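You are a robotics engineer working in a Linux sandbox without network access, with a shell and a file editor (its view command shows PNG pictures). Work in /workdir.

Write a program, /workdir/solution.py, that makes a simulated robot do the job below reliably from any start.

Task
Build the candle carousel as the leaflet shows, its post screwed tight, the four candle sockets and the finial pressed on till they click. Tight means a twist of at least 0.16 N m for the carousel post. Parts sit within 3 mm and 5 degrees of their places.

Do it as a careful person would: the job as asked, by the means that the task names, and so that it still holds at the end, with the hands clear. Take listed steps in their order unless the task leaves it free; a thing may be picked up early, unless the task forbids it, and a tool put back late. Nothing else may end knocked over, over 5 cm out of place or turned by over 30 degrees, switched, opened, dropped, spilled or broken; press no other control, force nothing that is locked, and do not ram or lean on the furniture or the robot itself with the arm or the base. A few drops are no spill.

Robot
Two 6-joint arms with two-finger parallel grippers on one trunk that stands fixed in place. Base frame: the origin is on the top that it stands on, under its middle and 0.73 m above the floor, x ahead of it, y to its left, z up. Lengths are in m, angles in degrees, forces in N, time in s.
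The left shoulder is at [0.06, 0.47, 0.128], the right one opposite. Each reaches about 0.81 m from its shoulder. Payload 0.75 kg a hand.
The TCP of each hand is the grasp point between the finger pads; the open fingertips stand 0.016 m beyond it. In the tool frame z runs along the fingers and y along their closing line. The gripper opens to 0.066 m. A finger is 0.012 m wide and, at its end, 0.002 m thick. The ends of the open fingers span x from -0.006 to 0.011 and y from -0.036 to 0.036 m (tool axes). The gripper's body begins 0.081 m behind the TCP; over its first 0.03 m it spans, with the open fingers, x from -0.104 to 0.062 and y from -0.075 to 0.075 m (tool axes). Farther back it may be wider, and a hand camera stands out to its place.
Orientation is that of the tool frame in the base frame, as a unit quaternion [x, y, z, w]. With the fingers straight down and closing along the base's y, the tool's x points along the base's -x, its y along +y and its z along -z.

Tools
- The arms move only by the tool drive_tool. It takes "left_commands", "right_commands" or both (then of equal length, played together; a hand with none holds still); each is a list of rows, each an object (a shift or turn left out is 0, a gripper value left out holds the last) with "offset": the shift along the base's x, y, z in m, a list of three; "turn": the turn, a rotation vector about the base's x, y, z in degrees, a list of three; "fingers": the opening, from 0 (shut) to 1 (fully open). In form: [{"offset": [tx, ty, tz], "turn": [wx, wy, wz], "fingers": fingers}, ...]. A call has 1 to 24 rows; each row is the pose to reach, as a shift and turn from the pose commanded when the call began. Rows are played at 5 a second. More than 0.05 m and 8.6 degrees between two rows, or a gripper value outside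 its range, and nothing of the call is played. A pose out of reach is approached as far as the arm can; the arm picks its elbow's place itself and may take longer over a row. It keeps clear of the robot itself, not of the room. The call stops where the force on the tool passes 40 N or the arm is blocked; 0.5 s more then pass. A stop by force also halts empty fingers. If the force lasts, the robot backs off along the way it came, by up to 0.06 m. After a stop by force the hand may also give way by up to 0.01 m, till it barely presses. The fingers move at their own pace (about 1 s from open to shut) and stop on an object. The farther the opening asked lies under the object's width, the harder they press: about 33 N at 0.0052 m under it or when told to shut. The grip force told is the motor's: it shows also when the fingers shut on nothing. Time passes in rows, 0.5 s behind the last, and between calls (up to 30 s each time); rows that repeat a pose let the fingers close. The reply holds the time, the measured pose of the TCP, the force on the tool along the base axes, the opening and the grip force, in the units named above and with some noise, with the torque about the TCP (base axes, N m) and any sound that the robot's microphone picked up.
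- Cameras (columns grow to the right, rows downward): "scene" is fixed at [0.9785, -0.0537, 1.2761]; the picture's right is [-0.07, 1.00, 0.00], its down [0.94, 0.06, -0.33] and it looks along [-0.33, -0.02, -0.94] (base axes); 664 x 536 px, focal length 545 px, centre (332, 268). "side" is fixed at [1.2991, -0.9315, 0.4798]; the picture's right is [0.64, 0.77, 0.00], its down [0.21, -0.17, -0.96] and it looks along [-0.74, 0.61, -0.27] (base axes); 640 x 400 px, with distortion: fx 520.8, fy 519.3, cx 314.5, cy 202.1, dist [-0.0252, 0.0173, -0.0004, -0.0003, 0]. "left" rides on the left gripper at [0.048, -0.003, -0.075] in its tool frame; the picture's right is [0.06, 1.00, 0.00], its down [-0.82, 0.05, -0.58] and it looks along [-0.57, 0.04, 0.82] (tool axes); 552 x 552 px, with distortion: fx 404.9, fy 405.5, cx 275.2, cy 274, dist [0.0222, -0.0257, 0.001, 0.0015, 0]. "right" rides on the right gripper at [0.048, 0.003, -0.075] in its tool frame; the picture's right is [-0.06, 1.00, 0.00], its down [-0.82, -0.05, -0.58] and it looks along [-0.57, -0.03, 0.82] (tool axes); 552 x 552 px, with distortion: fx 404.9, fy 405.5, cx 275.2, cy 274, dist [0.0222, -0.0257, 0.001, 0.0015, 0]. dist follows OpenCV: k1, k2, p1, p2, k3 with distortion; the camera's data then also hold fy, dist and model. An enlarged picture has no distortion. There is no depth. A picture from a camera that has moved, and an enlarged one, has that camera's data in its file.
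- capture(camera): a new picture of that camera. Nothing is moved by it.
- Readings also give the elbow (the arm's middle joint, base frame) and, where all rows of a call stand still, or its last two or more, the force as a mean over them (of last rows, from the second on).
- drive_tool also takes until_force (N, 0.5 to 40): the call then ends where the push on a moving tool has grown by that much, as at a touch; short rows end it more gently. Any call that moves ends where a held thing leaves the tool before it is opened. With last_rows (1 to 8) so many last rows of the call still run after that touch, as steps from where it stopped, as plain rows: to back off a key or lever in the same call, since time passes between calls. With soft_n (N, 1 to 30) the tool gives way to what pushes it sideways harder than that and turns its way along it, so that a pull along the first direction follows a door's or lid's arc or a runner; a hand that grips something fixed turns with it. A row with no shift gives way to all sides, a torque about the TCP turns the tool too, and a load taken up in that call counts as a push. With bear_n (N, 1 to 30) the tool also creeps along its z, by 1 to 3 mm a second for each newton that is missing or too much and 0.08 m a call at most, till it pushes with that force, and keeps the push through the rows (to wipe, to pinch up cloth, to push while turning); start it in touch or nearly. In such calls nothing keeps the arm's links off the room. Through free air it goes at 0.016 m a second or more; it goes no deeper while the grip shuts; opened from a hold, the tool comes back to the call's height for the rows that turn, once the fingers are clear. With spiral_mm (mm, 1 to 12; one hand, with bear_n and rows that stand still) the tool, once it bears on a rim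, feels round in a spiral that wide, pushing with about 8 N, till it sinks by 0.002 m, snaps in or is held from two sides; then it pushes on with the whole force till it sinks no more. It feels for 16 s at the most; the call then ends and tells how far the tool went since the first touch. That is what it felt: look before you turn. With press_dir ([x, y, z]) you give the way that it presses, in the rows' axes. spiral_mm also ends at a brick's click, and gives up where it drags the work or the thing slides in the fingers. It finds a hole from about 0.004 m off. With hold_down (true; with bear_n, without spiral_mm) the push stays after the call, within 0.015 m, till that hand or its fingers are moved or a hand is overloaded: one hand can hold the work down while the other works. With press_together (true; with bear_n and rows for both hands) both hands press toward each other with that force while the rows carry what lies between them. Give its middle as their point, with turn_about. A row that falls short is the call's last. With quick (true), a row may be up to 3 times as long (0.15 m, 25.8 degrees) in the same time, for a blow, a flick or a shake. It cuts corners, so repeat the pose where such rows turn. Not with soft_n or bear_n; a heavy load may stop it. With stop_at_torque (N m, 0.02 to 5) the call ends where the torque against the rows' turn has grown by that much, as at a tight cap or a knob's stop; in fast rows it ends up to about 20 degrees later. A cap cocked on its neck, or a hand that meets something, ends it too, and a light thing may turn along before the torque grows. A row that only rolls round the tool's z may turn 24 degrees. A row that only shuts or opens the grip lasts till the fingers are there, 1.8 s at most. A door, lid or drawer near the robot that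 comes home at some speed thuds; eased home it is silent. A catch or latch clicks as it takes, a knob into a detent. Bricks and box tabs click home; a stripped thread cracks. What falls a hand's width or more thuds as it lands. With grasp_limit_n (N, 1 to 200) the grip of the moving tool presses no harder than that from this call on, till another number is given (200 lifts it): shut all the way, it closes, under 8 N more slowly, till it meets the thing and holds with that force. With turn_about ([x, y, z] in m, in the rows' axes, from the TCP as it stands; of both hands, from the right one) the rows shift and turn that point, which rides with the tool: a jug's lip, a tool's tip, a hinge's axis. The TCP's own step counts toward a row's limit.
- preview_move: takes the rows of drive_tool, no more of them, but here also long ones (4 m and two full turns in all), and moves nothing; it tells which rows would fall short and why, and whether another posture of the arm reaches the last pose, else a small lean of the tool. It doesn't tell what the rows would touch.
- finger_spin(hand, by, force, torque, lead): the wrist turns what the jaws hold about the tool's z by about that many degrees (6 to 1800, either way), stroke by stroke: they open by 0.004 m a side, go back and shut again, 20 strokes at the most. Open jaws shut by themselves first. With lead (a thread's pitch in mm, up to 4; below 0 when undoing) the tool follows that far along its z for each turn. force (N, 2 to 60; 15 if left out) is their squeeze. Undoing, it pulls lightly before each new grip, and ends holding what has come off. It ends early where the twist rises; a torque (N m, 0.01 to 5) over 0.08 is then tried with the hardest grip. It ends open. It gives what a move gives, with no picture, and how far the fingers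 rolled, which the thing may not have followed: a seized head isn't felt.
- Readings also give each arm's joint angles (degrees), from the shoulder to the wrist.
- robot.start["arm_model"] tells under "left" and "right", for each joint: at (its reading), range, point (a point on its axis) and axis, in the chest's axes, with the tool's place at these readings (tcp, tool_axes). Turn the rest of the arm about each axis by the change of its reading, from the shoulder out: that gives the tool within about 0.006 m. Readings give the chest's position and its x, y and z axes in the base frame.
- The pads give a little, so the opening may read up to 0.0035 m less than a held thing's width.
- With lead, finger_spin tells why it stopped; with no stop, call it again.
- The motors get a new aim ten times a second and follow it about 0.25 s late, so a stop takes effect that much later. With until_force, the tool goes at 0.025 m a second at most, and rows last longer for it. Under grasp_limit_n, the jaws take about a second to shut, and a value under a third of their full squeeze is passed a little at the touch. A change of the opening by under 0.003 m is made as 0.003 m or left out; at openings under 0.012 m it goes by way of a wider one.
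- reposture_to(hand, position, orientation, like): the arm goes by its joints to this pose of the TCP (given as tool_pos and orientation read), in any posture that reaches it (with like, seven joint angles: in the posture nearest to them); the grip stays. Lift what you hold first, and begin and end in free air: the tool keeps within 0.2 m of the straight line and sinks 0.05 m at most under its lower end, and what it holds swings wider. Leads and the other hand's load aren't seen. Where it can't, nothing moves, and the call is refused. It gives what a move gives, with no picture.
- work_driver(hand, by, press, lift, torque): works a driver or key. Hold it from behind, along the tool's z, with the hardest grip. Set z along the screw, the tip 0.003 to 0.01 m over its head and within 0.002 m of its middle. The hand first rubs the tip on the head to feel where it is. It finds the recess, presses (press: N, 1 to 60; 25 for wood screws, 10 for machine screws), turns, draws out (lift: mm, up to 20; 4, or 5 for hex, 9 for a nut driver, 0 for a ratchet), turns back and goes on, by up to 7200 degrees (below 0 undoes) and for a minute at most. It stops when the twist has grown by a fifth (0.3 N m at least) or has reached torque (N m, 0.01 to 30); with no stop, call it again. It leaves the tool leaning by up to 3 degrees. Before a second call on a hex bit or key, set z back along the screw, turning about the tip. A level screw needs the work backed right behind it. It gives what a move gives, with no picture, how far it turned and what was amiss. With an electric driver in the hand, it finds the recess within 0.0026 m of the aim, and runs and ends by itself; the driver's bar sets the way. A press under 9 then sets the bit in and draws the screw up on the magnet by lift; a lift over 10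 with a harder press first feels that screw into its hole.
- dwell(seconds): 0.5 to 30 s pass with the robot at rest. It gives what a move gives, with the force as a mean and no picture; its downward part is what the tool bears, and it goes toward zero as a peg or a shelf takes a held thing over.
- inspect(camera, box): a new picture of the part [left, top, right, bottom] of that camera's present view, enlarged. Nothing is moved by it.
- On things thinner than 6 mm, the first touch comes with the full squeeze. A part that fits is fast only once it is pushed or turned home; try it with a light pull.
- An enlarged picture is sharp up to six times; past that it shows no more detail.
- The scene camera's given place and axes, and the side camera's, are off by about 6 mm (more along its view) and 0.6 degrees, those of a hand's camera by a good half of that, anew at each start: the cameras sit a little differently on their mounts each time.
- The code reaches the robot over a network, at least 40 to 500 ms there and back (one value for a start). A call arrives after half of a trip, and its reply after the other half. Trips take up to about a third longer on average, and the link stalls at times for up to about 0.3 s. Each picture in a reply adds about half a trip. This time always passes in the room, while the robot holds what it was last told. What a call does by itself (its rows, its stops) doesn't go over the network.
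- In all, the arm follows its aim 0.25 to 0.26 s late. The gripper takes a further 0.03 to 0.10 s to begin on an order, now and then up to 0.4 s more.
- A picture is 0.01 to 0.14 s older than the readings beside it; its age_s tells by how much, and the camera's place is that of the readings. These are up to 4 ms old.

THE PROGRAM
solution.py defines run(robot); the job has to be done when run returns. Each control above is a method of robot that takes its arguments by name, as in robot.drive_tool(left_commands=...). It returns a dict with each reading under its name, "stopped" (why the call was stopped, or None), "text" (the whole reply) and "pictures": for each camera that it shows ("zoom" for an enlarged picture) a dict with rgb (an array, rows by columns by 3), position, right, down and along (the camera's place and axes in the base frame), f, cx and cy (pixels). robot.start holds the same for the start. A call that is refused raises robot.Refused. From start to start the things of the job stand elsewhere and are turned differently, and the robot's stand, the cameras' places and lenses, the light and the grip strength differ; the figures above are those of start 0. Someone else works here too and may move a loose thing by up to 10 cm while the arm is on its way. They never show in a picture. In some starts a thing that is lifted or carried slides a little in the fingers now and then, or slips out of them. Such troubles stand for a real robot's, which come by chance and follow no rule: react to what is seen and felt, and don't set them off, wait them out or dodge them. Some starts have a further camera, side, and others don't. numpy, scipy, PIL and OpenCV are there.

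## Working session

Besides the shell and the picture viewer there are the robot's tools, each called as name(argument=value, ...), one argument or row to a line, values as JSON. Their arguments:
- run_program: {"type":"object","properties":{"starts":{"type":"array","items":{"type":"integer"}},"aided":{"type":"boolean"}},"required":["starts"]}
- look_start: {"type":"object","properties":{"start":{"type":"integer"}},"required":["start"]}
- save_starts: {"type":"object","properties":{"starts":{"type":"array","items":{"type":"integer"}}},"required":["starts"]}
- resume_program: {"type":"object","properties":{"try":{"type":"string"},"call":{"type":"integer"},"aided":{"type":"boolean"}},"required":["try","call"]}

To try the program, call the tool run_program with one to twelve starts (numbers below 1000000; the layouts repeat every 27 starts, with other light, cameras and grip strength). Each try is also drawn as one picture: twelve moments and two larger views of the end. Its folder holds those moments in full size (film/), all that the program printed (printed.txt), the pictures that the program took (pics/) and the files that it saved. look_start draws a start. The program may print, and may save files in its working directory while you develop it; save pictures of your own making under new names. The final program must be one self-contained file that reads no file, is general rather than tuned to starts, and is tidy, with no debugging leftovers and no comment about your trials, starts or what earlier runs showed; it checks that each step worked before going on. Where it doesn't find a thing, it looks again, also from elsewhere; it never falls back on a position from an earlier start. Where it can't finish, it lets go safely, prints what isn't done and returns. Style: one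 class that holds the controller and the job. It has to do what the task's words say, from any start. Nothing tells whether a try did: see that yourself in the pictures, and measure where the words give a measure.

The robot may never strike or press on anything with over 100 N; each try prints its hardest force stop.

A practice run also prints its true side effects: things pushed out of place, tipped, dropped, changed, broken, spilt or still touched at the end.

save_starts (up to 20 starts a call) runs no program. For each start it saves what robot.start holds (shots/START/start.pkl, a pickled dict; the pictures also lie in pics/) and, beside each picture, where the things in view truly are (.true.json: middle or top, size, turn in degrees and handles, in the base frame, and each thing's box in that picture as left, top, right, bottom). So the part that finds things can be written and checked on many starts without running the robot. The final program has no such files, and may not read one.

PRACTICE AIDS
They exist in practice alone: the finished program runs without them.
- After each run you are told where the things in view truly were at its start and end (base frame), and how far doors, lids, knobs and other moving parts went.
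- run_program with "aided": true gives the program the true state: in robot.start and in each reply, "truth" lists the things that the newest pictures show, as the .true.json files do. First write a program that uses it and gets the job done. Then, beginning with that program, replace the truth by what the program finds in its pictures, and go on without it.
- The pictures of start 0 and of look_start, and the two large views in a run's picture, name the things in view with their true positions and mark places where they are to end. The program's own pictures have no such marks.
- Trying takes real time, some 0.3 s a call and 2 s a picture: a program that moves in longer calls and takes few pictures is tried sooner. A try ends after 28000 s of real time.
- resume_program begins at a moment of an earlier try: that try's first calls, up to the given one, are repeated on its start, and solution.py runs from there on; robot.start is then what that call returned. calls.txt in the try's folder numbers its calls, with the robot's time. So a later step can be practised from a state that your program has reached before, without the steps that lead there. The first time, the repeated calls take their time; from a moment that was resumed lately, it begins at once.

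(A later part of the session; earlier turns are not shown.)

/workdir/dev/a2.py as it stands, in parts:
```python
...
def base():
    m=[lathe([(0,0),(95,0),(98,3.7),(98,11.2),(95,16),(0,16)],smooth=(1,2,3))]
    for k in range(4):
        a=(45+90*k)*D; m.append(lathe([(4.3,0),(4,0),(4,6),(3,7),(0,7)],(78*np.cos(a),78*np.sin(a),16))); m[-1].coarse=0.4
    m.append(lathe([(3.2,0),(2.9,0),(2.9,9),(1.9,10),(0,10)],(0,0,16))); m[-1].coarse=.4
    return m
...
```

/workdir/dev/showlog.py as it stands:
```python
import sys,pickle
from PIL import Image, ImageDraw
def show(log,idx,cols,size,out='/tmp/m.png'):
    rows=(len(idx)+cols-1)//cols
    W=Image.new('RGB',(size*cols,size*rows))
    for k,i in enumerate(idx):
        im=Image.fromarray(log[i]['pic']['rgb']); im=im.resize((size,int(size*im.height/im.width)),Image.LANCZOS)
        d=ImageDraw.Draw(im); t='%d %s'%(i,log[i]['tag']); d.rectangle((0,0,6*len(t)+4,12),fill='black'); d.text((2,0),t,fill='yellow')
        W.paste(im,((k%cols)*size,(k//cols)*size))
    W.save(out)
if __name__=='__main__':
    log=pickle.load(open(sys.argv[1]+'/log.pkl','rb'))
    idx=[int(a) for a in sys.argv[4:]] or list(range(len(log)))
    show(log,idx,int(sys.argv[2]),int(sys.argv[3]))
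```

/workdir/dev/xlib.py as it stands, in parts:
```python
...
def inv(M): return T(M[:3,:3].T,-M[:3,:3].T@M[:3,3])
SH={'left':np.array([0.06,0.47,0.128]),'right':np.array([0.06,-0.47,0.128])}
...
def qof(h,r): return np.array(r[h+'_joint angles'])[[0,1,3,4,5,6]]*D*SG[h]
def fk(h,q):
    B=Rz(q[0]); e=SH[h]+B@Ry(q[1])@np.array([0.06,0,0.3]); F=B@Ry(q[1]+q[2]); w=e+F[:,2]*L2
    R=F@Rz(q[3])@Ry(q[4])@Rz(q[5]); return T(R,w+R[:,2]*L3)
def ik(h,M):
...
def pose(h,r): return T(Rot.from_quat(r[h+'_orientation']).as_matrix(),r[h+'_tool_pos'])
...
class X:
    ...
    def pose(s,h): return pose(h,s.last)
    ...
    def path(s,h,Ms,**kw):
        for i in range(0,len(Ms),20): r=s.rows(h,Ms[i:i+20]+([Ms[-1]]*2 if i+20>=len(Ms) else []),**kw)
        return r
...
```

```bash
cd /workdir/dev
python - <<'E'
import pickle,numpy as np
from xlib import *
np.set_printoptions(linewidth=200,suppress=True,precision=4)
S=pickle.load(open('shots/0/start.pkl','rb'))
print(S['arm_model']['right']); print([k for k in S])
for s in range(17):
    S=pickle.load(open(f'shots/{s}/start.pkl','rb'))
    print(s,S['chest position'],[np.round((fk(h,qof(h,S))-pose(h,S))[:3,3]*1000,1) for h in SH],S['left_tool_pos'],S['right_tool_pos'],list(S['pictures']),S['pictures']['scene']['rgb'].shape,S['pictures']['left']['rgb'].shape)
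E
cat a4.py | head -30; cat a8.py | head -40
```

```text
{'at': [-38.95, 2.42, 0.0, 91.96, -0.03, 87.78, -38.97], 'range': [[-175.0, 175.0], [-104.0, 70.0], [0.0, 0.0], [2.0, 178.0], [-175.0, 175.0], [-105.0, 126.0], [-175.0, 175.0]], 'point': [[0.06, -0.47, -0.048], [0.06, -0.47, 0.0], [0.06, -0.47, 0.0], [0.1161, -0.5154, 0.2973], [0.2712, -0.6407, 0.282], [0.3487, -0.7034, 0.2743], [0.3456, -0.701, 0.1697]], 'axis': [[0.0, 0.0, 1.0], [0.6287, 0.7776, 0.0], [0.0, 0.0, 0.0], [0.6287, 0.7776, 0.0], [0.7754, -0.6269, -0.0764], [0.6287, 0.7777, -0.0006], [-0.0297, 0.0233, -0.9993]], 'slides': [False, False, False, False, False, False, False], 'tcp': [0.3429, -0.6988, 0.0747], 'tool_axes': [[-0.9996, 0.0001, 0.029], [0.0008, 0.9997, 0.0233], [-0.029, 0.0233, -0.9993]]}
['stopped', 'text', 't', 'left_tool_pos', 'left_orientation', 'left_wrist_force', 'left_ft_torque', 'left_gripper_width', 'left_grasp_force', 'left_joint angles', 'left_elbow', 'right_tool_pos', 'right_orientation', 'right_wrist_force', 'right_ft_torque', 'right_gripper_width', 'right_grasp_force', 'right_joint angles', 'right_elbow', 'chest position', 'chest axes', 'pictures', 'arm_model']
0 [-0.0001, 0.0, 0.1282] [array([ 0.2, -0.2,  0.1]), array([-0.1, -0.1, -0.4])] [0.3559, 0.2195, 0.2374] [0.3429, -0.6989, 0.2028] ['scene', 'right', 'left', 'side'] (536, 664, 3) (552, 552, 3)
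1 [0.0001, 0.0001, 0.128] [array([ 0.5, -0.1, -0.4]), array([ 0. ,  0.4, -0.1])] [0.373, 0.1898, 0.2138] [0.3253, -0.1398, 0.2135] ['scene', 'right', 'left', 'side'] (536, 664, 3) (552, 552, 3)
2 [0.0001, 0.0, 0.1279] [array([ 0.3, -0.2, -0.3]), array([ 0.3, -0. ,  0. ])] [0.3436, 0.0879, 0.214] [0.2221, -0.6837, 0.2853] ['scene', 'right', 'left', 'side'] (536, 664, 3) (552, 552, 3)
3 [-0.0001, 0.0002, 0.1282] [array([ 0.1,  0.1, -0.6]), array([ 0.3, -0.1, -0.4])] [0.3669, 0.2006, 0.2152] [0.3301, -0.7147, 0.231] ['scene', 'right', 'left', 'side'] (536, 664, 3) (552, 552, 3)
4 [-0.0001, -0.0001, 0.1281] [array([ 0.7, -0.5, -0.4]), array([-0.2, -0.5, -0.7])] [0.3319, 0.1241, 0.2553] [0.3313, -0.7124, 0.2011] ['scene', 'right', 'left', 'side'] (536, 664, 3) (552, 552, 3)
5 [-0.0001, 0.0001, 0.1278] [array([ 0.4, -0.2, -0.8]), array([ 0.2, -0.2, -0.7])] [0.3397, 0.1011, 0.2141] [0.3125, -0.7347, 0.2653] ['scene', 'right', 'left', 'side'] (536, 664, 3) (552, 552, 3)
6 [-0.0001, -0.0, 0.1282] [array([ 0.2, -0.7, -1.1]), array([-0.3, -0.3, -0.3])] [0.3437, 0.085, 0.2143] [0.229, -0.6788, 0.2972] ['scene', 'right', 'left', 'side'] (536, 664, 3) (552, 552, 3)
7 [-0.0001, 0.0, 0.128] [array([ 0.4, -0.7, -0.4]), array([ 0. , -0.6, -0.8])] [0.3237, 0.1434, 0.2153] [0.3042, -0.7392, 0.2032] ['scene', 'right', 'left', 'side'] (536, 664, 3) (552, 552, 3)
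8 [0.0001, -0.0001, 0.128] [array([ 0.1,  0.1, -0.7]), array([ 0.1, -0.2, -0.6])] [0.3336, 0.119, 0.2146] [0.3259, -0.7179, 0.2003] ['scene', 'right', 'left', 'side'] (536, 664, 3) (552, 552, 3)
9 [-0.0001, -0.0, 0.128] [array([ 0.1, -0.3,  0. ]), array([-0.1,  0.4, -1. ])] [0.325, 0.1418, 0.2625] [0.3361, -0.1107, 0.2127] ['scene', 'right', 'left', 'side'] (536, 664, 3) (552, 552, 3)
10 [0.0, -0.0, 0.128] [array([ 0.3, -0.7, -0.6]), array([ 0.2, -0.4, -0.2])] [0.3212, 0.1513, 0.2853] [0.3318, -0.7136, 0.2385] ['scene', 'right', 'left', 'side'] (536, 664, 3) (552, 552, 3)
11 [0.0002, -0.0001, 0.1281] [array([-0.1, -0.5, -0.4]), array([-0.1, -0.4, -0.4])] [0.329, 0.1324, 0.2152] [0.3, -0.7461, 0.259] ['scene', 'right', 'left', 'side'] (536, 664, 3) (552, 552, 3)
12 [0.0001, 0.0, 0.1279] [array([ 0.3, -0.1, -1. ]), array([ 0.1, -0.5,  0.3])] [0.3205, 0.151, 0.2854] [0.3278, -0.718, 0.2515] ['scene', 'right', 'left', 'side'] (536, 664, 3) (552, 552, 3)
13 [-0.0, -0.0002, 0.128] [array([ 0.4, -0.4, -0.5]), array([ 0.1, -0.1, -0.4])] [0.3329, 0.1219, 0.2139] [0.3283, -0.7167, 0.2332] ['scene', 'right', 'left', 'side'] (536, 664, 3) (552, 552, 3)
14 [0.0001, -0.0001, 0.1279] [array([-0. , -0.5, -0.6]), array([-0.2, -0.2, -0.3])] [0.3474, 0.0706, 0.2131] [0.2746, -0.7628, 0.271] ['scene', 'right', 'left', 'side'] (536, 664, 3) (552, 552, 3)
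15 [-0.0001, 0.0001, 0.128] [array([-0.1, -0.8,  0.1]), array([-0.1, -0.3, -0.7])] [0.309, 0.1736, 0.2514] [0.3341, -0.7092, 0.2047] ['scene', 'right', 'left', 'side'] (536, 664, 3) (552, 552, 3)
16 [0.0001, 0.0, 0.128] [array([ 0.5, -0.5, -0.2]), array([ 0.1, -0.7, -0.3])] [0.3241, 0.1426, 0.2154] [0.3222, -0.7222, 0.2015] ['scene', 'right', 'left', 'side'] (536, 664, 3) (552, 552, 3)
from vis import *
from a2 import base
import pickle
log=pickle.load(open('runs/007_start0/log.pkl','rb')); off=np.array([0.3,0.3,-0.4,-0.9,0.4,0.4])*D
l0=pickle.load(open('runs/005_start0/log.pkl','rb')); v=view(l0[0]['pic']); M0=T(Rz(-160*D),[0.464,0.068,0]); model=base()
d,q=shift(v,[contour(v,model,M0)],70,2); aim(v,M0[:3,3],proj(v,M0[:3,3])+d)
M,r=fit1(v,model,M0,[.01,.01,.01,.003,.003,.01]); Tc=M0@inv(M)@v.T
vs=[]
for e in log[:10]:
    v=view(e['pic']); v.T=Tc; m=(v.img.max(2)<85)&(v.img.max(2)-v.img.min(2)<16)
    v.m=cv2.morphologyEx(m.astype(np.uint8),cv2.MORPH_CLOSE,np.ones((3,3))); v.tool=fk('right',ik('right',pose('right',e['read']))+off); vs.append(v)
def carve(G,dx,allow=0):
    bad=np.zeros(len(G),int)
    for v in vs:
        u=np.round(proj(v,app(v.tool,G)+dx)).astype(int); ins=(u[:,0]>=0)&(u[:,0]<664)&(u[:,1]>=0)&(u[:,1]<536)
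        bad[ins]+=v.m[u[ins,1],u[ins,0]]==0
    return bad<=allow
G=np.stack(np.meshgrid(np.arange(-30,31,2),np.arange(-70,71,2),np.arange(-80,21,2),indexing='ij'),-1).reshape(-1,3)/1000
lat=np.array([-np.sin(60*D),np.cos(60*D),0]); sc=[carve(G,lat*a/1000).sum() for a in np.arange(-5,5.1,.5)]; a=np.arange(-5,5.1,.5)[np.argmax(sc)]; print(a)
xs,ys,zs=np.arange(-120,81,1.25),np.arange(-90,91,1.25),np.arange(-260,31,1.25)
V=np.zeros((len(xs),len(ys),len(zs)),bool)
for k,z in enumerate(zs):
    G=np.stack(np.meshgrid(xs,ys,[z],indexing='ij'),-1).reshape(-1,3)/1000; V[:,:,k]=carve(G,lat*a/1000).reshape(len(xs),len(ys))
ims=[]
for ax,u0,v0,nm in[(1,zs[0],xs[0],'z,x'),(0,zs[0],ys[0],'z,y'),(2,ys[0],xs[0],'y,x')]:
    s=V.sum(ax); im=np.where(s>0,np.clip(170-s*3,0,255),255).astype(np.uint8); im=cv2.cvtColor(cv2.resize(im,None,fx=4,fy=4,interpolation=cv2.INTER_NEAREST),cv2.COLOR_GRAY2RGB)
    for t in range(-260,101,20):
        x=int((t-u0)*3.2+2); y=int((t-v0)*3.2+2)
        cv2.line(im,(x,0),(x,999),(255,120,120),1); cv2.line(im,(0,y),(1999,y),(255,120,120),1); cv2.putText(im,str(t),(x+2,12),0,.4,(0,0,255)); cv2.putText(im,str(t),(2,y-2),0,.4,(0,0,255))
    ims.append(im)
from xlib import *
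np.set_printoptions(linewidth=200,suppress=True,precision=2)
for s in [0,2,5]:
    log=pickle.load(open(f'runs/005_start{s}/log.pkl','rb'))
    for h in SH:
        es=[e for e in log if e['cam']==h]
        m=np.array([(inv(pose(h,e['read']))@campose(e['pic']))[:3,2:].T.ravel() for e in es])*1000
        d=np.array([(fk(h,qof(h,e['read']))-pose(h,e['read']))[:3,3] for e in es])*1000
        lag=np.array([ik(h,e['cmd'][h])-qof(h,e['read']) for e in es])/D; qs=np.array([ik(h,e['cmd'][h]) for e in es]); dq=np.sign(np.diff(qs,axis=0))
        print(s,h[0],'mount',m.mean(0),m.std(0),'fk',d.mean(0),d.std(0))
        print('    lag*dir',(lag[1:]*dq).mean(0),'sd',(lag[1:]*dq).std(0),'bias',lag.mean(0))
```

```bash
cd /workdir/dev; cat > p1.py <<'E'
"""Builds the candle carousel with two soft arms.

The arms and cameras are first calibrated on the carousel's base.  Parts are found by colour,
measured by fitting their outlines to pictures, and steered onto their seats in small steps.
Lengths are in metres and angles in radians, but the shapes are drawn in millimetres.
"""
import itertools
from types import SimpleNamespace as Record

import cv2
import numpy as np
from scipy.optimize import least_squares
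from scipy.spatial import ConvexHull
from scipy.spatial.transform import Rotation

MM = 1e-3
DEG = np.pi / 180
UP = np.array([0.0, 0.0, 1.0])
norm = np.linalg.norm


class Setback(Exception):
    """A step did not work; the job looks again and makes another attempt."""


# ---------------------------------------------------------------------------- poses

def spin(vector):
    return cv2.Rodrigues(np.asarray(vector, float))[0]


def spin_of(matrix):
    return Rotation.from_matrix(matrix[:3, :3]).as_rotvec()


def about_y(angle):
    c, s = np.cos(angle), np.sin(angle)
    return np.array([[c, 0, s], [0, 1, 0], [-s, 0, c]])


def about_z(angle):
    c, s = np.cos(angle), np.sin(angle)
    return np.array([[c, -s, 0], [s, c, 0], [0, 0, 1]])


def frame(rotation=np.eye(3), position=(0, 0, 0)):
    pose = np.eye(4)
    pose[:3, :3], pose[:3, 3] = rotation, position
    return pose


def inverse(pose):
    return frame(pose[:3, :3].T, -pose[:3, :3].T @ pose[:3, 3])


def apply(pose, points):
    return np.asarray(points) @ pose[:3, :3].T + pose[:3, 3]


def shifted(pose, offset):
    return frame(pose[:3, :3], pose[:3, 3] + offset)


def nudged(pose, change):
    """The pose shifted by change[:3] and turned about its own origin by change[3:]."""
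    return frame(spin(change[3:]) @ pose[:3, :3], pose[:3, 3] + change[:3])


def difference(pose, origin):
    """The change that nudges origin to pose."""
    return np.r_[pose[:3, 3] - origin[:3, 3], spin_of(pose[:3, :3] @ origin[:3, :3].T)]


def unit(vector):
    return vector / norm(vector, axis=-1, keepdims=True)


def angle_between(a, b):
    return np.arctan2(norm(np.cross(a, b)), np.dot(a, b))


def swing(a, b):
    """The shortest rotation that takes direction a to direction b."""
    axis = np.cross(a, b)
    return spin(axis / max(norm(axis), 1e-12) * angle_between(a, b))


def bearing(vector):
    return np.arctan2(vector[1], vector[0])


def polar(radius, angle, height=0.0):
    return np.array([radius * np.cos(angle), radius * np.sin(angle), height])


# ---------------------------------------------------------------------------- arms

SHOULDERS = {"left": np.array([0.06, 0.47, 0.128]), "right": np.array([0.06, -0.47, 0.128])}
JOINT_SIGNS = {"left": np.array([-1, 1, 1, -1, 1, -1]), "right": np.ones(6)}
UPPER_ARM = np.array([0.06, 0.0, 0.3])
FOREARM, HAND = 0.3, 0.1997
# The limits keep the elbow bent and the wrist off its singularity.
LOWEST = np.array([-120, -70, 31, -160, 13, -167]) * DEG
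HIGHEST = np.array([120, 66, 160, 160, 119, 167]) * DEG


def chain(side, joints):
    """Frames of the upper arm, the forearm, the wrist and the tool."""
    upper = frame(about_z(joints[0]) @ about_y(joints[1]), SHOULDERS[side])
    fore = upper @ frame(about_y(joints[2]), UPPER_ARM)
    wrist = fore @ frame(about_z(joints[3]) @ about_y(joints[4]), UP * FOREARM)
    return upper, fore, wrist, wrist @ frame(about_z(joints[5]), UP * HAND)


def forward(side, joints):
    return chain(side, joints)[-1]


def jacobian(side, joints):
    upper, fore, wrist, tool = chain(side, joints)
    axes = np.array([UP, upper[:3, 1], fore[:3, 1], fore[:3, 2], wrist[:3, 1], wrist[:3, 2]])
    pivots = np.array([link[:3, 3] for link in (upper, upper, fore, wrist, wrist, wrist)])
    return np.c_[np.cross(axes, tool[:3, 3] - pivots), axes].T


def backward(side, tool, grace=0.0):
    """Joint angles for a tool pose, or None where it is out of reach."""
    x, y, z = tool[:3, 3] - HAND * tool[:3, 2] - SHOULDERS[side]
    upper, crook = np.hypot(UPPER_ARM[0], UPPER_ARM[2]), np.arctan2(UPPER_ARM[0], UPPER_ARM[2])
    cosine = (x * x + y * y + z * z - upper ** 2 - FOREARM ** 2) / (2 * upper * FOREARM)
    if abs(cosine) >= 1:
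        return None
    bend = np.arccos(cosine)
    waist = np.arctan2(y, x)
    pitch = np.arctan2(np.hypot(x, y), z) - np.arctan2(FOREARM * np.sin(bend), upper + FOREARM * cosine)
    rest = (about_z(waist) @ about_y(pitch + bend)).T @ tool[:3, :3]
    joints = np.array([waist, pitch - crook, bend + crook, np.arctan2(rest[1, 2], rest[0, 2]),
                       np.arccos(min(rest[2, 2], 1)), np.arctan2(rest[2, 1], -rest[2, 0])])
    return joints if (joints > LOWEST - grace).all() and (joints < HIGHEST + grace).all() else None


def pointing(azimuth, lean, roll=0.0):
    """Tool axes with the fingers leaning out of straight down; without roll the camera is below."""
    return about_z(azimuth) @ about_y(np.pi - lean) @ about_z(roll)


# ---------------------------------------------------------------------------- shapes

def lathe(*profile, at=(0, 0, 0)):
    """A solid of revolution from (radius, height) corners, listed outward and upward."""
    corners = np.array(profile, float) * MM
    sides = np.diff(corners, axis=0)
    lengths = norm(sides, axis=1)
    turns = (np.diff(np.arctan2(sides[:, 1], sides[:, 0])) + np.pi) % (2 * np.pi) - np.pi
    at = np.array(at, float) * MM
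    middle = (corners[:, 1].min() + corners[:, 1].max()) / 2
    return Record(round=True, at=at, corners=corners, sides=sides, lengths=lengths, turns=turns,
                  normals=np.c_[sides[:, 1], -sides[:, 0]] / lengths[:, None],
                  centre=at + UP * middle, radius=norm(corners - [0, middle], axis=1).max())


def block(points):
    """The convex solid around some points."""
    hull = ConvexHull(np.array(points, float) * MM)
    edges = [(hull.points[np.delete(corners, k)], hull.equations[[face, other], :3])
             for face, corners in enumerate(hull.simplices) for k, other in enumerate(hull.neighbors[face])
             if other > face and hull.equations[face, :3] @ hull.equations[other, :3] < 0.9999]
    vertices = hull.points[hull.vertices]
    centre = (vertices.min(0) + vertices.max(0)) / 2
    return Record(round=False, vertices=vertices, faces=hull.points[hull.simplices],
                  planes=np.unique(hull.equations.round(7), axis=0),
                  ends=np.array([edge[0] for edge in edges]), normals=np.array([edge[1] for edge in edges]),
                  centre=centre, radius=norm(vertices - centre, axis=1).max())


def box(xs, ys, zs):
    return list(itertools.product(xs, ys, zs))


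def drum(radius, *heights):
    return [polar(radius * 1.02, angle, z) for angle in np.arange(0, 360, 30) * DEG for z in heights]


def surface(solid, step):
    """Points about a step apart all over a solid."""
    points = []
    if solid.round:
        for corner, side, length in zip(solid.corners, solid.sides, solid.lengths):
            for radius, z in np.linspace(corner, corner + side, int(length / step) + 1, endpoint=False):
                angles = np.linspace(0, 2 * np.pi, int(2 * np.pi * radius / step) + 4, endpoint=False)
                points.append(polar(radius, angles, np.full_like(angles, z)).T + solid.at)
        points.append([solid.at + UP * solid.corners[-1, 1]])
    else:
        for face in solid.faces:
            count = int(norm(face - np.roll(face, 1, 0), axis=1).max() / step) + 1
            shares = np.array([(i, j, count - i - j) for i in range(count + 1) for j in range(count + 1 - i)])
            points.append(shares @ face / count)
    points = np.vstack(points)
    return points[np.unique(np.round(points / (0.6 * step)), axis=0, return_index=True)[1]]


def lathe_edges(solid, eye, step):
    eye = eye - solid.at
    distance = np.hypot(eye[0], eye[1]) + 1e-9
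    level = (solid.normals * solid.corners[:-1]).sum(1) - solid.normals[:, 1] * eye[2]
    rows = []
    for j, (corner, side, normal) in enumerate(zip(solid.corners, solid.sides, solid.normals)):
        if abs(level[j]) < abs(normal[0]) * distance:
            count = max(1, round(solid.lengths[j] / step))
            places = corner + side * (np.arange(count)[:, None] + 0.5) / count
            for angle in np.arccos(level[j] / normal[0] / distance) * np.array([-1, 1]):
                rows.append(np.c_[places, np.tile([angle, -normal[1], 0, normal[0], *normal, 1], (count, 1))])
        if j and corner[0] > 0:
            angles = np.linspace(0, 2 * np.pi, max(12, int(2 * np.pi * corner[0] / step)), endpoint=False)
            before, after = (solid.normals[k, 0] * distance * np.cos(angles) > level[k] for k in (j - 1, j))
            rim = (before != after) & (solid.turns[j - 1] > 0)
            seen = rim | (before & after & (abs(solid.turns[j - 1]) > 28 * DEG))
            row = np.tile([*corner, 0, 0, 1, 0, *unit(solid.normals[j - 1] + normal), 0], (len(angles), 1))
            row[:, 2], row[:, 8] = angles, rim
            rows.append(row[seen])
    radius, z, angle, outward, around, upward, normal_r, normal_z, rim = np.vstack(rows).T
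    c, s = np.cos(angle + bearing(eye)), np.sin(angle + bearing(eye))
    return (np.c_[radius * c, radius * s, z] + solid.at,
            np.c_[outward * c - around * s, outward * s + around * c, upward],
            np.c_[normal_r * c, normal_r * s, normal_z], rim > 0)


def block_edges(solid, eye, step):
    facing = np.einsum("efk,ek->ef", solid.normals, eye - solid.ends[:, 0]) > 0
    sharp = (solid.normals[:, 0] * solid.normals[:, 1]).sum(1) < np.cos(28 * DEG)
    rim = facing[:, 0] != facing[:, 1]
    sides = solid.ends[:, 1] - solid.ends[:, 0]
    counts = np.maximum(1, np.round(norm(sides, axis=1) / step)).astype(int) * (rim | (facing[:, 0] & sharp))
    edge = np.repeat(np.arange(len(counts)), counts)
    share = np.concatenate([(np.arange(count) + 0.5) / max(count, 1) for count in counts])
    return (solid.ends[edge, 0] + sides[edge] * share[:, None], unit(sides[edge]),
            unit(solid.normals[edge].sum(1)), rim[edge])


def edges(solid, eye, step):
    """Points on a solid's edges as an eye sees them, with tangents, normals and silhouette flags."""
    return (lathe_edges if solid.round else block_edges)(solid, eye, step)


def hides(solid, points, eye):
    """Which of the points a solid hides from an eye."""
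    if not solid.round:
        start = points @ solid.planes[:, :3].T + solid.planes[:, 3]
        end = solid.planes[:, :3] @ eye + solid.planes[:, 3]
        cut = start / (start - end + 1e-15)
        enter, leave = np.where(start > 0, cut, 0).max(1), np.where(end > 0, cut, 1).min(1)
        return (enter < leave) & ~((start > 0) & (end > 0)).any(1)
    origin, way = points - solid.at, unit(eye - points)
    normal_r, normal_z = solid.normals.T
    level = (solid.normals * solid.corners[:-1]).sum(1) - normal_z * origin[:, 2:]
    slope = -normal_z * way[:, 2:]
    a = normal_r ** 2 * (way[:, :2] ** 2).sum(1, keepdims=True) - slope ** 2
    b = normal_r ** 2 * (origin[:, :2] * way[:, :2]).sum(1, keepdims=True) - level * slope
    c = normal_r ** 2 * (origin[:, :2] ** 2).sum(1, keepdims=True) - level ** 2
    root = np.sqrt(np.maximum(b * b - a * c, 0))
    a[np.abs(a) < 1e-12] = 1e-12
    hidden = np.zeros(len(points), bool)
    for t in ((-b - root) / a, (-b + root) / a):
        r = np.hypot(origin[:, :1] + t * way[:, :1], origin[:, 1:2] + t * way[:, 1:2]) - solid.corners[:-1, 0]
        z = origin[:, 2:] + t * way[:, 2:] - solid.corners[:-1, 1]
        share = (r * solid.sides[:, 0] + z * solid.sides[:, 1]) / solid.lengths ** 2
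        on_side = (share >= 0) & (share <= 1) & (np.abs(r * normal_r + z * normal_z) < 1e-6)
        hidden |= (on_side & (t > 1e-4) & (t < norm(eye - points, axis=1)[:, None])).any(1)
    return hidden


def visible(points, eye, bodies):
    """Which of the points none of the bodies hides from an eye."""
    seen = np.ones(len(points), bool)
    for body in bodies:
        back = inverse(body.pose)
        local, origin = apply(back, points), apply(back, eye)
        ways = unit(local - origin)
        for solid in body.shape.solids:
            offset = solid.centre - origin
            near = np.flatnonzero(seen & (offset @ offset - (ways @ offset) ** 2 < solid.radius ** 2))
            if len(near):
                seen[near] = ~hides(solid, local[near], origin)
    return seen


E
cat > p3.py <<'E'
# ---------------------------------------------------------------------------- pictures

def camera_pose(picture):
    u, _, v = np.linalg.svd(np.array([picture["right"], picture["down"], picture["along"]]).T)
    return frame(u @ v, picture["position"])


def make_view(picture, pose):
    """A picture without distortion, with its lens and the pose of its camera."""
    lens = np.array([[picture["f"], 0, picture["cx"] - 0.5],
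                     [0, picture.get("fy", picture["f"]), picture["cy"] - 0.5], [0, 0, 1]])
    rgb = np.ascontiguousarray(picture["rgb"])
    if "dist" in picture:
        rgb = cv2.undistort(rgb, lens, np.array(picture["dist"], float))
    return Record(image=cv2.GaussianBlur(rgb.astype(np.float32), (0, 0), 0.8), lens=lens, pose=pose,
                  hands=[], doubt=FIXED, edge_maps=None)


def project(view, points):
    local = apply(inverse(view.pose), points)
    return local[..., :2] / local[..., 2:] * np.diag(view.lens)[:2] + view.lens[:2, 2]


def back_project(view, pixels, height):
    """The points at a height that show at some pixels."""
    flat = (np.asarray(pixels, float) - view.lens[:2, 2]) / np.diag(view.lens)[:2]
    rays = flat @ view.pose[:3, :2].T + view.pose[:3, 2]
    return view.pose[:3, 3] + rays * (height - view.pose[2, 3]) / rays[..., 2:]


def in_picture(view, points, border=4):
    pixels = project(view, points)
    inside = ((pixels > border) & (pixels < np.array(view.image.shape[1::-1]) - 1 - border)).all(-1)
    return inside & (apply(inverse(view.pose), points)[..., 2] > 0.02)


def pixels_per_metre(view, point):
    return view.lens[0, 0] / norm(point - view.pose[:3, 3])


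def contour(view, body, others=()):
    """The edge points of a body that a view should show, with their normals in the picture."""
    eye = view.pose[:3, 3]
    scale = pixels_per_metre(view, body.pose[:3, 3])
    step = 4 / scale
    found = [edges(solid, apply(inverse(body.pose), eye), step) for solid in body.shape.solids]
    points, tangents, normals, rim = (np.concatenate(column) for column in zip(*found))
    points, tangents, normals = apply(body.pose, points), tangents @ body.pose[:3, :3].T, normals @ body.pose[:3, :3].T
    keep = np.flatnonzero(in_picture(view, points))
    keep = keep[visible(points[keep] + normals[keep] * 0.12 * MM, eye, [body, *others, *view.hands])]
    points, pixels = points[keep], project(view, points[keep])
    along = project(view, points + tangents[keep] * 0.1 * MM) - pixels
    length = norm(along, axis=1) + 1e-12
    weights = np.clip(length / (0.1 * MM * scale), 0, 1) * np.where(rim[keep], 1, 0.6)
    return Record(points=points, pixels=pixels, across=along[:, ::-1] * [-1, 1] / length[:, None],
                  weights=weights, scale=scale)


def seek_edges(view, outline, reach):
    """For each contour point, how many pixels across it the nearest clear edge lies, and how clear it is."""
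    stride = max(1.0, reach / 12)
    steps = np.arange(-int(reach / stride) - 3, int(reach / stride) + 4) * stride
    image = view.image if stride < 1.5 else cv2.GaussianBlur(view.image, (0, 0), stride * 0.6)
    lines = outline.pixels[:, None] + outline.across[:, None] * steps[:, None]
    profiles = 0
    for aside in np.array([-1.5, 0, 1.5]) * stride:
        places = (lines + (outline.across[:, ::-1] * [-aside, aside])[:, None]).astype(np.float32)
        profiles = profiles + cv2.remap(image, places, None, cv2.INTER_LINEAR, borderMode=cv2.BORDER_REPLICATE) / 3
    slopes = norm(profiles[:, 2:] - profiles[:, :-2], axis=2)
    middle = slopes[:, 1:-1]
    peaks = (middle >= slopes[:, :-2]) & (middle > slopes[:, 2:])
    strength = peaks * np.clip((middle - 4) / 16, 0, 1) * np.sqrt(middle / slopes.max(1, keepdims=True).clip(1))
    best = (strength * np.exp(-0.5 * (steps[2:-2] / (0.6 * reach)) ** 2)).argmax(1)
    row = np.arange(len(best))
    before, at, after = (slopes[row, best + k] for k in range(3))
    fine = 0.5 * (before - after) / np.minimum(before - 2 * at + after, -1e-6)
    return steps[best + 2] + stride * np.clip(fine, -1, 1), strength[row, best]


def best_shift(view, outline, reach):
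    """The shift of up to reach pixels that lays a contour on edges of its own directions, and its score."""
    directions = 8
    if view.edge_maps is None:
        image = cv2.GaussianBlur(view.image, (0, 0), 1.0)
        dx, dy = cv2.Sobel(image, -1, 1, 0) / 4, cv2.Sobel(image, -1, 0, 1) / 4
        xx, xy, yy = (dx * dx).sum(2), (dx * dy).sum(2), (dy * dy).sum(2)
        strength, angle = np.clip((np.sqrt(xx + yy) - 2.5) / 14, 0, 1), 0.5 * np.arctan2(2 * xy, xx - yy)
        view.edge_maps = [cv2.GaussianBlur(strength * np.cos(angle - k * np.pi / directions) ** 8, (0, 0), 1.5)
                          for k in range(directions)]
    reach = int(reach) + 1
    size = 2 * reach + 1
    maps = [np.pad(edge_map, reach) for edge_map in view.edge_maps]
    bins = np.round(bearing(outline.across.T) / np.pi * directions).astype(int) % directions
    scores = np.zeros((size, size), np.float32)
    for (x, y), k, weight in zip(np.round(outline.pixels).astype(int), bins, outline.weights.astype(np.float32)):
        scores += weight * maps[k][y:y + size, x:x + size]
    _, score, _, place = cv2.minMaxLoc(scores)
    return np.array(place, float) - reach, score / outline.weights.sum()


def doubt(level, height, tilt, turn):
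    """How far a pose may be off: millimetres sideways and in height, degrees in tilt and turn."""
    return np.array([level * MM, level * MM, height * MM, tilt * DEG, tilt * DEG, turn * DEG])


FIXED = doubt(1e-3, 1e-3, 1e-4, 1e-4)


def fit(views, bodies, others=(), search=0.0, reaches=(2.0, 1.2, 0.7, 0.4, 0.25, 0.25)):
    """Moves bodies and cameras, as far as their doubts allow, till the contours lie on the pictures' edges.

    With search, each contour is first shifted as a whole by up to that many metres.  Each body is
    told its match, the share of its contours that found an edge, and the covariance of its pose.
    """
    things = [*bodies, *views]
    starts = [thing.pose for thing in things]
    stiffness = np.concatenate([thing.doubt for thing in things]) ** -2.0
    for reach in ([None] if search else []) + list(reaches):
        rows = []
        for (i, body), (j, view) in itertools.product(enumerate(bodies), enumerate(views, len(bodies))):
            outline = contour(view, body, [other for other in (*bodies, *others) if other is not body])
            if outline.weights.sum() < 8:
                continue
            pixels = max(2.0, (reach or 1.0) * MM * outline.scale)
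            if reach:
                offsets, clear = seek_edges(view, outline, pixels)
            else:
                shift, score = best_shift(view, outline, search * outline.scale)
                offsets, clear = outline.across @ shift, score ** 2
            local = apply(inverse(view.pose), outline.points)
            pull = outline.across * np.diag(view.lens)[:2] / local[:, 2:]
            pull = np.c_[pull, -(pull * local[:, :2]).sum(1) / local[:, 2]] @ view.pose[:3, :3].T
            slopes = np.zeros((len(pull), len(stiffness)))
            slopes[:, 6 * i:6 * i + 6] = np.c_[pull, np.cross(outline.points - body.pose[:3, 3], pull)]
            slopes[:, 6 * j:6 * j + 6] = -np.c_[pull, np.cross(outline.points - view.pose[:3, 3], pull)]
            spread = np.full(len(pull), max(0.5, pixels / 4))
            rows.append((slopes, offsets, outline.weights, clear + 0 * spread, spread, np.full(len(pull), i)))
        for body in bodies:
            body.match, body.covariance = 0.0, np.diag(body.doubt ** 2)
        if not rows:
            return
        slopes, offsets, weights, clear, spread, owners = (np.concatenate(column) for column in zip(*rows))
        strain = np.concatenate([difference(thing.pose, start) for thing, start in zip(things, starts)])
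        change = np.zeros(len(stiffness))
        for step in range(6):
            misfit = (offsets - slopes @ change) / spread if reach or step else 0
            trust = weights * clear / (1 + misfit ** 2) / (2 * spread) ** 2
            covariance = np.linalg.inv(slopes.T @ (slopes * trust[:, None]) + np.diag(stiffness))
            change = covariance @ (slopes.T @ (trust * offsets) - stiffness * strain)
        for thing, part in zip(things, change.reshape(-1, 6)):
            thing.pose = nudged(thing.pose, part)
    found = (clear > 0.05) & (np.abs(offsets - slopes @ change) < 2 * spread)
    for i, body in enumerate(bodies):
        body.match = weights[(owners == i) & found].sum() / (weights[owners == i].sum() + 1)
        body.covariance = covariance[6 * i:6 * i + 6, 6 * i:6 * i + 6]


E
cat a2.py | head -30; cat a7.py | tail -42
```

```text
from vis import *
import pickle
def base():
    m=[lathe([(0,0),(95,0),(98,3.7),(98,11.2),(95,16),(0,16)],smooth=(1,2,3))]
    for k in range(4):
        a=(45+90*k)*D; m.append(lathe([(4.3,0),(4,0),(4,6),(3,7),(0,7)],(78*np.cos(a),78*np.sin(a),16))); m[-1].coarse=0.4
    m.append(lathe([(3.2,0),(2.9,0),(2.9,9),(1.9,10),(0,10)],(0,0,16))); m[-1].coarse=.4
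    return m
if __name__=='__main__':
    model=base(); out=[]
    for s in [0,2,5]:
        log=pickle.load(open(f'runs/005_start{s}/log.pkl','rb')); t=[t for t in log[0]['truth'] if 'base' in t['name']][0]
        M0=T(Rz(t['yaw']*D),np.r_[t['centre'][:2],0])
        for e in log[1:]:
            v=view(e['pic']); T0=v.T.copy()
            d,q=shift(v,[contour(v,model,M0)],70,2); aim(v,M0[:3,3],proj(v,M0[:3,3])+d)
            M,r=fit1(v,model,M0,[.01,.01,.01,.05,.05,.05],Ls=(12,10,8,6,5,4,3,2,2),px=4)
            Tc=M0@inv(M)@v.T
            out.append(dict(s=s,h=e['cam'],T0=T0,Tc=Tc,read=e['read'],q=r.q,cov=r.cov,B=M0,cmd=e['cmd']))
            if s==0: print(e['cam'][0],'q%.2f %.2f'%(r.q,r.rms),np.round(qof(e['cam'],e['read'])/D).astype(int),np.round((Tc-T0)[:3,3]*1000,1),np.round(lg(Tc[:3,:3]@T0[:3,:3].T)/D,1),np.round(np.sqrt(np.diag(r.cov))[3:]/D,2))
    pickle.dump(out,open('/tmp/cal.pkl','wb'))
from vis import *
import pickle,sys
from scipy.optimize import least_squares
exec(open('a5.py').read().split("def sock(x)")[0].replace("006_start1","008_start1"))
def can(x): return [lathe([(7,17),(7,x[0]),(x[1],x[2]),(x[3],x[2]),(x[3],59),(0,59)])]
v=view(log[9]['pic']); M=T(np.eye(3),[.509,-.335,.01]); aim(v,M[:3,3]+[0,0,.053],(378,451)); x0=[49,1.7,53,.7]
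M,r=fit1(v,can(x0),M,[.01,.01,.01,.01,.01,.01],Ls=(8,6,4,3)); obs=[[v,M]]; print('candle',refine_shape(can,x0,obs,[.01,.01,.01,.01,.01,.01],1.5,rounds=(8,6,4,3,2))); ims.append(draw(v,[contour(v,can(x0),obs[0][1])]))
# wheel
l6=pickle.load(open('runs/006_start1/log.pkl','rb'))
def hub(x): return [lathe([(x[0],x[1]),(x[0],26),(x[2],26),(x[2],10),(0,10)])]
def blades(x):
    zb,tw,w0,w1,u1,w2,u2,ph=x; P=[];Tn=[]
    o=np.array([(14,-w0),(u1,-w1),(u2-1.8,-w1+(w1-w2)*.3),(u2,-w2),(u2,w2),(u2-1.8,w1-(w1-w2)*.3),(u1,w1),(14,w0)])
    for a,b,n in zip(o,o[1:],(12,1,1,3,1,1,12)):
        for t in (np.arange(n)+.5)/n: P.append(a+(b-a)*t); Tn.append((b-a)/np.linalg.norm(b-a))
    P=np.c_[P,np.ones(len(P))];Tn=np.c_[Tn,np.zeros(len(Tn))]; Rs=[Rz((45*k+ph)*D)@rv([tw*D,0,0]) for k in range(8)]
    return np.vstack([P@R.T+[0,0,zb] for R in Rs])/1000,np.vstack([Tn@R.T for R in Rs])
W=[.384,.439,.01]; hx=[11,14,4]
obs=[]
for e,u in((log[17],(299,341)),(l6[37],(284,328))):
    v=view(e['pic']); M=T(Rz(11*D),W); aim(v,M[:3,3]+[0,0,.026],u); obs.append([v,M])
def bc(v,M,x):
    P,Tn=blades(x); u=proj(v,app(M,P)); t=proj(v,app(M,P+Tn*1e-4))-u; t/=np.linalg.norm(t,axis=1,keepdims=True)
    return NS(P=P,u=u,n=np.c_[-t[:,1],t[:,0]],sil=np.ones(len(u),bool),w=np.ones(len(u)))
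best=max((sum(seek(v,bc(v,M,[9,tw,3.5,12,74,7,80,ph]),8)[1].sum() for v,M in obs),tw,ph) for tw in(-30,30) for ph in range(0,45,2)); print(best)
x=np.r_[9,best[1],3.5,12,74,7,80,best[2],hx]
for L in(10,10,8,8,6,6,4,4,3,2,2):
    data=[]
    for v,M in obs:
        c=bc(v,M,x[:8]); off,w=seek(v,c,L); h=contour(v,hub(x[8:]),M,px=4); o2,w2=seek(v,h,L); data.append((c,off,w,h,o2,w2))
    def res(y):
        r=[(y[:11]-x)*np.r_[1,1,1,1,1,1,1e3,1,1,1,1]*.5,y[11:]*np.tile([100,100,100,100,100,100],2)]
        for k,((v,M),(c,off,w,h,o2,w2)) in enumerate(zip(obs,data)):
            M=nudge(M,y[11+6*k:17+6*k],M[:3,3]); s=hub(y[8:11])[0]; j=h.idx[:,0].astype(int); rz=s.p[j]+s.d[j]*h.idx[:,1:2]; P=np.c_[rz[:,0]*np.cos(h.idx[:,2]),rz[:,0]*np.sin(h.idx[:,2]),rz[:,1]]
            r+=[(((proj(v,app(M,blades(y[:8])[0]))-c.u)*c.n).sum(1)-off)*w,(((proj(v,app(M,P))-h.u)*h.n).sum(1)-o2)*w2]
        return np.concatenate(r)
    y=least_squares(res,np.r_[x,np.zeros(12)],loss='cauchy',f_scale=max(.5,L/4),x_scale=np.r_[np.ones(11),np.ones(12)*.003]).x; x=y[:11]
    for k,o in enumerate(obs): o[1]=nudge(o[1],y[11+6*k:17+6*k],o[1][:3,3])
print('wheel',np.round(x,2))
for v,M in obs: ims.append(draw(v,[bc(v,M,x[:8]),contour(v,hub(x[8:]),M)]))
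z=view(log[18]['pic']); z.T=obs[0][0].T; ims.append(draw(z,[bc(z,obs[0][1],x[:8]),contour(z,hub(x[8:]),obs[0][1])]))
sheet(ims,3,size=480)
```

```bash
cd /workdir/dev; python showlog.py runs/008_start1 4 380 9 10 12 13 15 17 18 14
```

```text
(no output)
```

View /tmp/m.png

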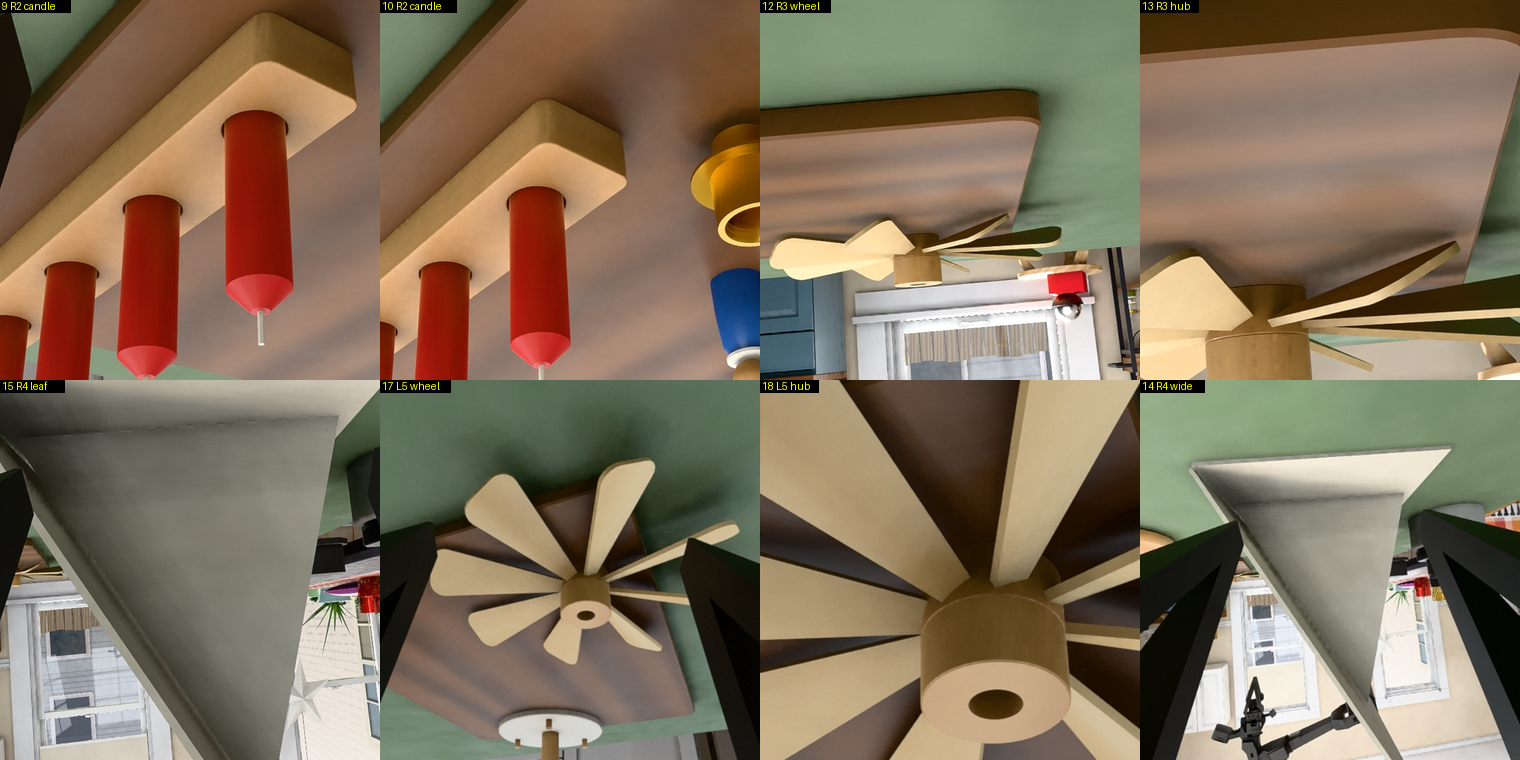

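```bash
cd /workdir/dev; cat > p2.py <<'E'
def make_shape(name, solids, blocks=(), **facts):
    """Solids are what a camera sees; the cloud and the convex blocks serve to avoid collisions."""
    return Record(name=name, solids=solids, cloud=np.vstack([surface(solid, 4 * MM) for solid in solids]),
                  blocks=[block(points) for points in blocks], **facts)


def pegs(radius, height, circle, angles, level):
    return [lathe((radius + 0.3, 0), (radius, 0), (radius, height - 1), (radius - 1, height), (0, height),
                  at=polar(circle, angle * DEG, level)) for angle in angles]


def blade(angle):
    outline = [(10, 3.1), (72.5, 13.0), (76.5, 12.3), (79.2, 9.8), (80, 6.5)]
    points = [(x, side * y, z) for x, y in outline for side in (-1, 1) for z in (-1, 1)]
    return block(apply(frame(about_z(angle * DEG) @ spin([28 * DEG, 0, 0]), UP * 8.0), points))


# grip: height and width of the place to hold; tilt: how the part lies when it is not standing.
BASE = make_shape("base", [lathe((0, 0), (95, 0), (98, 3.7), (98, 11.2), (95, 16), (0, 16)),
                           *pegs(4, 7, 78, (45, 135, 225, 315), 16), *pegs(2.9, 10, 0, [0], 16)],
                  colour="wood", period=90 * DEG, tilt=None)
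SOCKET = make_shape("socket", [lathe((0, 8), (5, 8), (5, 0), (8, 0), (7, 4), (8, 8.5), (15, 11), (15, 12.05),
                                     (10, 11.3), (10, 26), (8.2, 26), (8.2, 14), (0, 14))],
                    [drum(8, 0) + drum(15, 11.5) + drum(10, 26)],
                    colour="brass", period=0, tilt=106 * DEG, grip=(22 * MM, 20 * MM))
POST = make_shape("post", [lathe((0, 0), (12.9, 0), (12.9, 10.3), (11, 14), (3.95, 14), (3.95, 141.6), (3.45, 142.1),
                                 (2.35, 142.1), (2.35, 151), (1.4, 152), (0, 152))],
                  [drum(13, 0, 14), drum(4, 0, 152)],
                  colour="brass", period=0, tilt=93.5 * DEG, grip=(65 * MM, 8 * MM))
TURNTABLE = make_shape("turntable", [lathe((0, 0), (53, 0), (54, 1), (54, 4), (53, 5), (0, 5)),
                                     lathe((9.3, 5), (9, 5), (9, 99.6), (6.5, 99.6), (6.5, 110), (5.8, 111),
                                           (4.45, 111), (4.45, 90), (0, 90)),
                                     *pegs(3, 9, 42, (30, 150, 270), 5)],
                       [drum(54, 0, 5) + drum(45, 14), drum(9, 0, 111)],
                       colour="white", period=120 * DEG, tilt=None, grip=(78 * MM, 18 * MM))
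FIGURE = make_shape("figure", [lathe((0, 0), (9, 0), (9, 11.7), (8.05, 24.1), (5.15, 28.1), (0, 28.1)),
                               lathe((0, 28.1), (7.55, 28.1), (7.55, 29.3), (0, 29.3)),
                               lathe(*[(6.5 * np.sin(a), 35.6 - 6.5 * np.cos(a)) for a in np.linspace(0, np.pi, 11)])],
                    [drum(9, 0, 20) + drum(6, 42)],
                    colour="blue", period=0, tilt=94 * DEG, grip=(14 * MM, 18 * MM))
CANDLE = make_shape("candle", [lathe((0, 0), (7, 0), (7, 47), (2, 52), (0, 52)),
                               lathe((0.65, 52), (0.65, 59), (0, 59))],
                    [drum(7, 0, 47) + drum(1, 59)],
                    colour="red", period=0, tilt=90 * DEG, grip=(34 * MM, 14 * MM))
WHEEL = make_shape("wheel", [lathe((0, 12), (7, 12), (7, 0), (13, 0), (13, 2.5), (10.5, 6), (10.5, 10), (13, 13.5),
                                   (13, 26), (4.5, 26), (4.5, 13), (0, 13)), *map(blade, range(0, 360, 45))],
                   [drum(80, 1, 15), drum(13, 0, 26)],
                   colour="wood", period=45 * DEG, tilt=None, grip=(22 * MM, 26 * MM))
FINIAL = make_shape("finial", [lathe((0, 0), (7.45, 0), (7.45, 12.5), (5.1, 14.4), (8.45, 18), (8.45, 22), (4, 26.9),
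                                     (1, 31.9), (0, 32))],
                    [drum(7.5, 0) + drum(8.5, 20) + drum(1, 32)],
                    colour="brass", period=0, tilt=87 * DEG, grip=(17 * MM, 16.9 * MM))

WIDEST = 66 * MM
PAD = np.array([3.0, 0.0, 9.5]) * MM
PALM = [block(points) for points in (
    box((-22, 20), (-78, 78), (-97, -75)),
    box((20, 62), (-28, 28), (-93, -73)),
    [(x, y, z) for x, z in ((-40, -97), (-105, -97), (-117, -115), (-100, -135), (-40, -135)) for y in (-27, 27)],
    box((-42, 22), (-32, 32), (-200, -97)))]
FINGERS = [[block([(x, side * y, z) for z, xs, ys in sections for x in xs for y in ys]) for sections in (
    ((15, (-2, 8), (0, 3)), (0, (-7, 12), (0.5, 10)), (-52, (-29, 29), (3, 27))),
    ((-52, (-23, 23), (2, 33)), (-75, (-23, 23), (2, 33))))] for side in (-1, 1)]
LINKS = [block(box((-32, 90), (-40, 40), (0, 330))), block(box((-32, 32), (-36, 36), (-30, 325)))]


def hand_pieces(tool, opening):
    """The blocks of a hand with their poses."""
    left, right = (tool @ frame(position=(0, side * opening / 2, 0)) for side in (-1, 1))
    return [(PALM, tool), (FINGERS[0], left), (FINGERS[1], right)]


E
cat > dbg.py <<'E'
"""development drawing helpers (import after the library)"""
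import cv2, numpy as np
def rgb(v): return np.clip(v.image,0,255).astype(np.uint8)
def draw(v,outs,z=1,col=(0,255,255),im=None):
    im=cv2.resize(rgb(v),None,fx=z,fy=z,interpolation=cv2.INTER_CUBIC) if im is None else im
    for c in outs:
        for u in c.pixels: cv2.circle(im,tuple(np.round(((u+.5)*z-.5)*16).astype(int)),8,col,-1,cv2.LINE_AA,4)
    return im
def label(im,t):
    cv2.rectangle(im,(0,0),(9*len(t),18),(0,0,0),-1); cv2.putText(im,t,(2,14),0,.5,(255,255,0),1,cv2.LINE_AA); return im
def sheet(ims,cols,size=None,out='/tmp/m.png'):
    if size: ims=[cv2.resize(i,(size,size*i.shape[0]//i.shape[1]),interpolation=cv2.INTER_AREA) for i in ims]
    h=max(i.shape[0] for i in ims); w=max(i.shape[1] for i in ims); W=np.zeros((h*((len(ims)+cols-1)//cols),w*cols,3),np.uint8)
    for k,i in enumerate(ims): W[k//cols*h:k//cols*h+i.shape[0],k%cols*w:k%cols*w+i.shape[1]]=i
    cv2.imwrite(out,W[...,::-1])
E
cat p1.py p2.py p3.py > lib.py; cat > /tmp/t.py <<'E'
import sys,time; sys.path.insert(0,'/workdir/dev')
t=time.time()
from lib import *
print(time.time()-t,[(s.name,len(s.cloud)) for s in (BASE,SOCKET,POST,TURNTABLE,FIGURE,CANDLE,WHEEL,FINIAL)])
from dbg import *
import pickle, xlib
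np.set_printoptions(linewidth=200,suppress=True,precision=2)
log=pickle.load(open('runs/007_start0/log.pkl','rb')); off=np.array([0.3,0.3,-0.4,-0.9,0.4,0.4])*DEG
l0=pickle.load(open('runs/005_start0/log.pkl','rb')); v=make_view(l0[0]['pic'],camera_pose(l0[0]['pic'])); v.doubt=doubt(6,10,.6,.6)
b=Record(shape=BASE,pose=frame(about_z(-160*DEG),[0.464,0.068,0]),doubt=FIXED)
t=time.time(); fit([v],[b],search=.03); print(b.match,time.time()-t,difference(v.pose,camera_pose(l0[0]['pic'])))
ims=[draw(v,[contour(v,b)])]
print([e['tag'] for e in log])
for e in log[:10:2]:
    w=make_view(e['pic'],v.pose); q=xlib.ik('right',xlib.pose('right',e['read']))+off; c=chain('right',q)
    bs=[Record(shape=Record(solids=s),pose=p) for s,p in hand_pieces(c[3],.066)+[([LINKS[1]],c[1])]]
    w.image=255*(w.image/255)**.6
    ims.append(draw(w,[contour(w,b,[o for o in bs if o is not b]) for b in bs]))
sheet(ims,3,520)
E
python /tmp/t.py
```

```text
1.0949296951293945 [('base', 4884), ('socket', 395), ('post', 549), ('turntable', 2133), ('figure', 301), ('candle', 212), ('wheel', 3649), ('finial', 173)]
0.8588763335433127 0.3257482051849365 [-0.    0.   -0.   -0.01  0.    0.01]
['open -135', 'open -90', 'open -45', 'open 0', 'open tip 0', 'open 45', 'open 90', 'open tip 90', 'open 135', 'open 170', 'f 0.6', 'own 0.6', 'f 0.3', 'own 0.3', 'f 0.0', 'own 0.0', 'obs', 'obs', 'obs', 'obs', 'obs', 'obs']
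```

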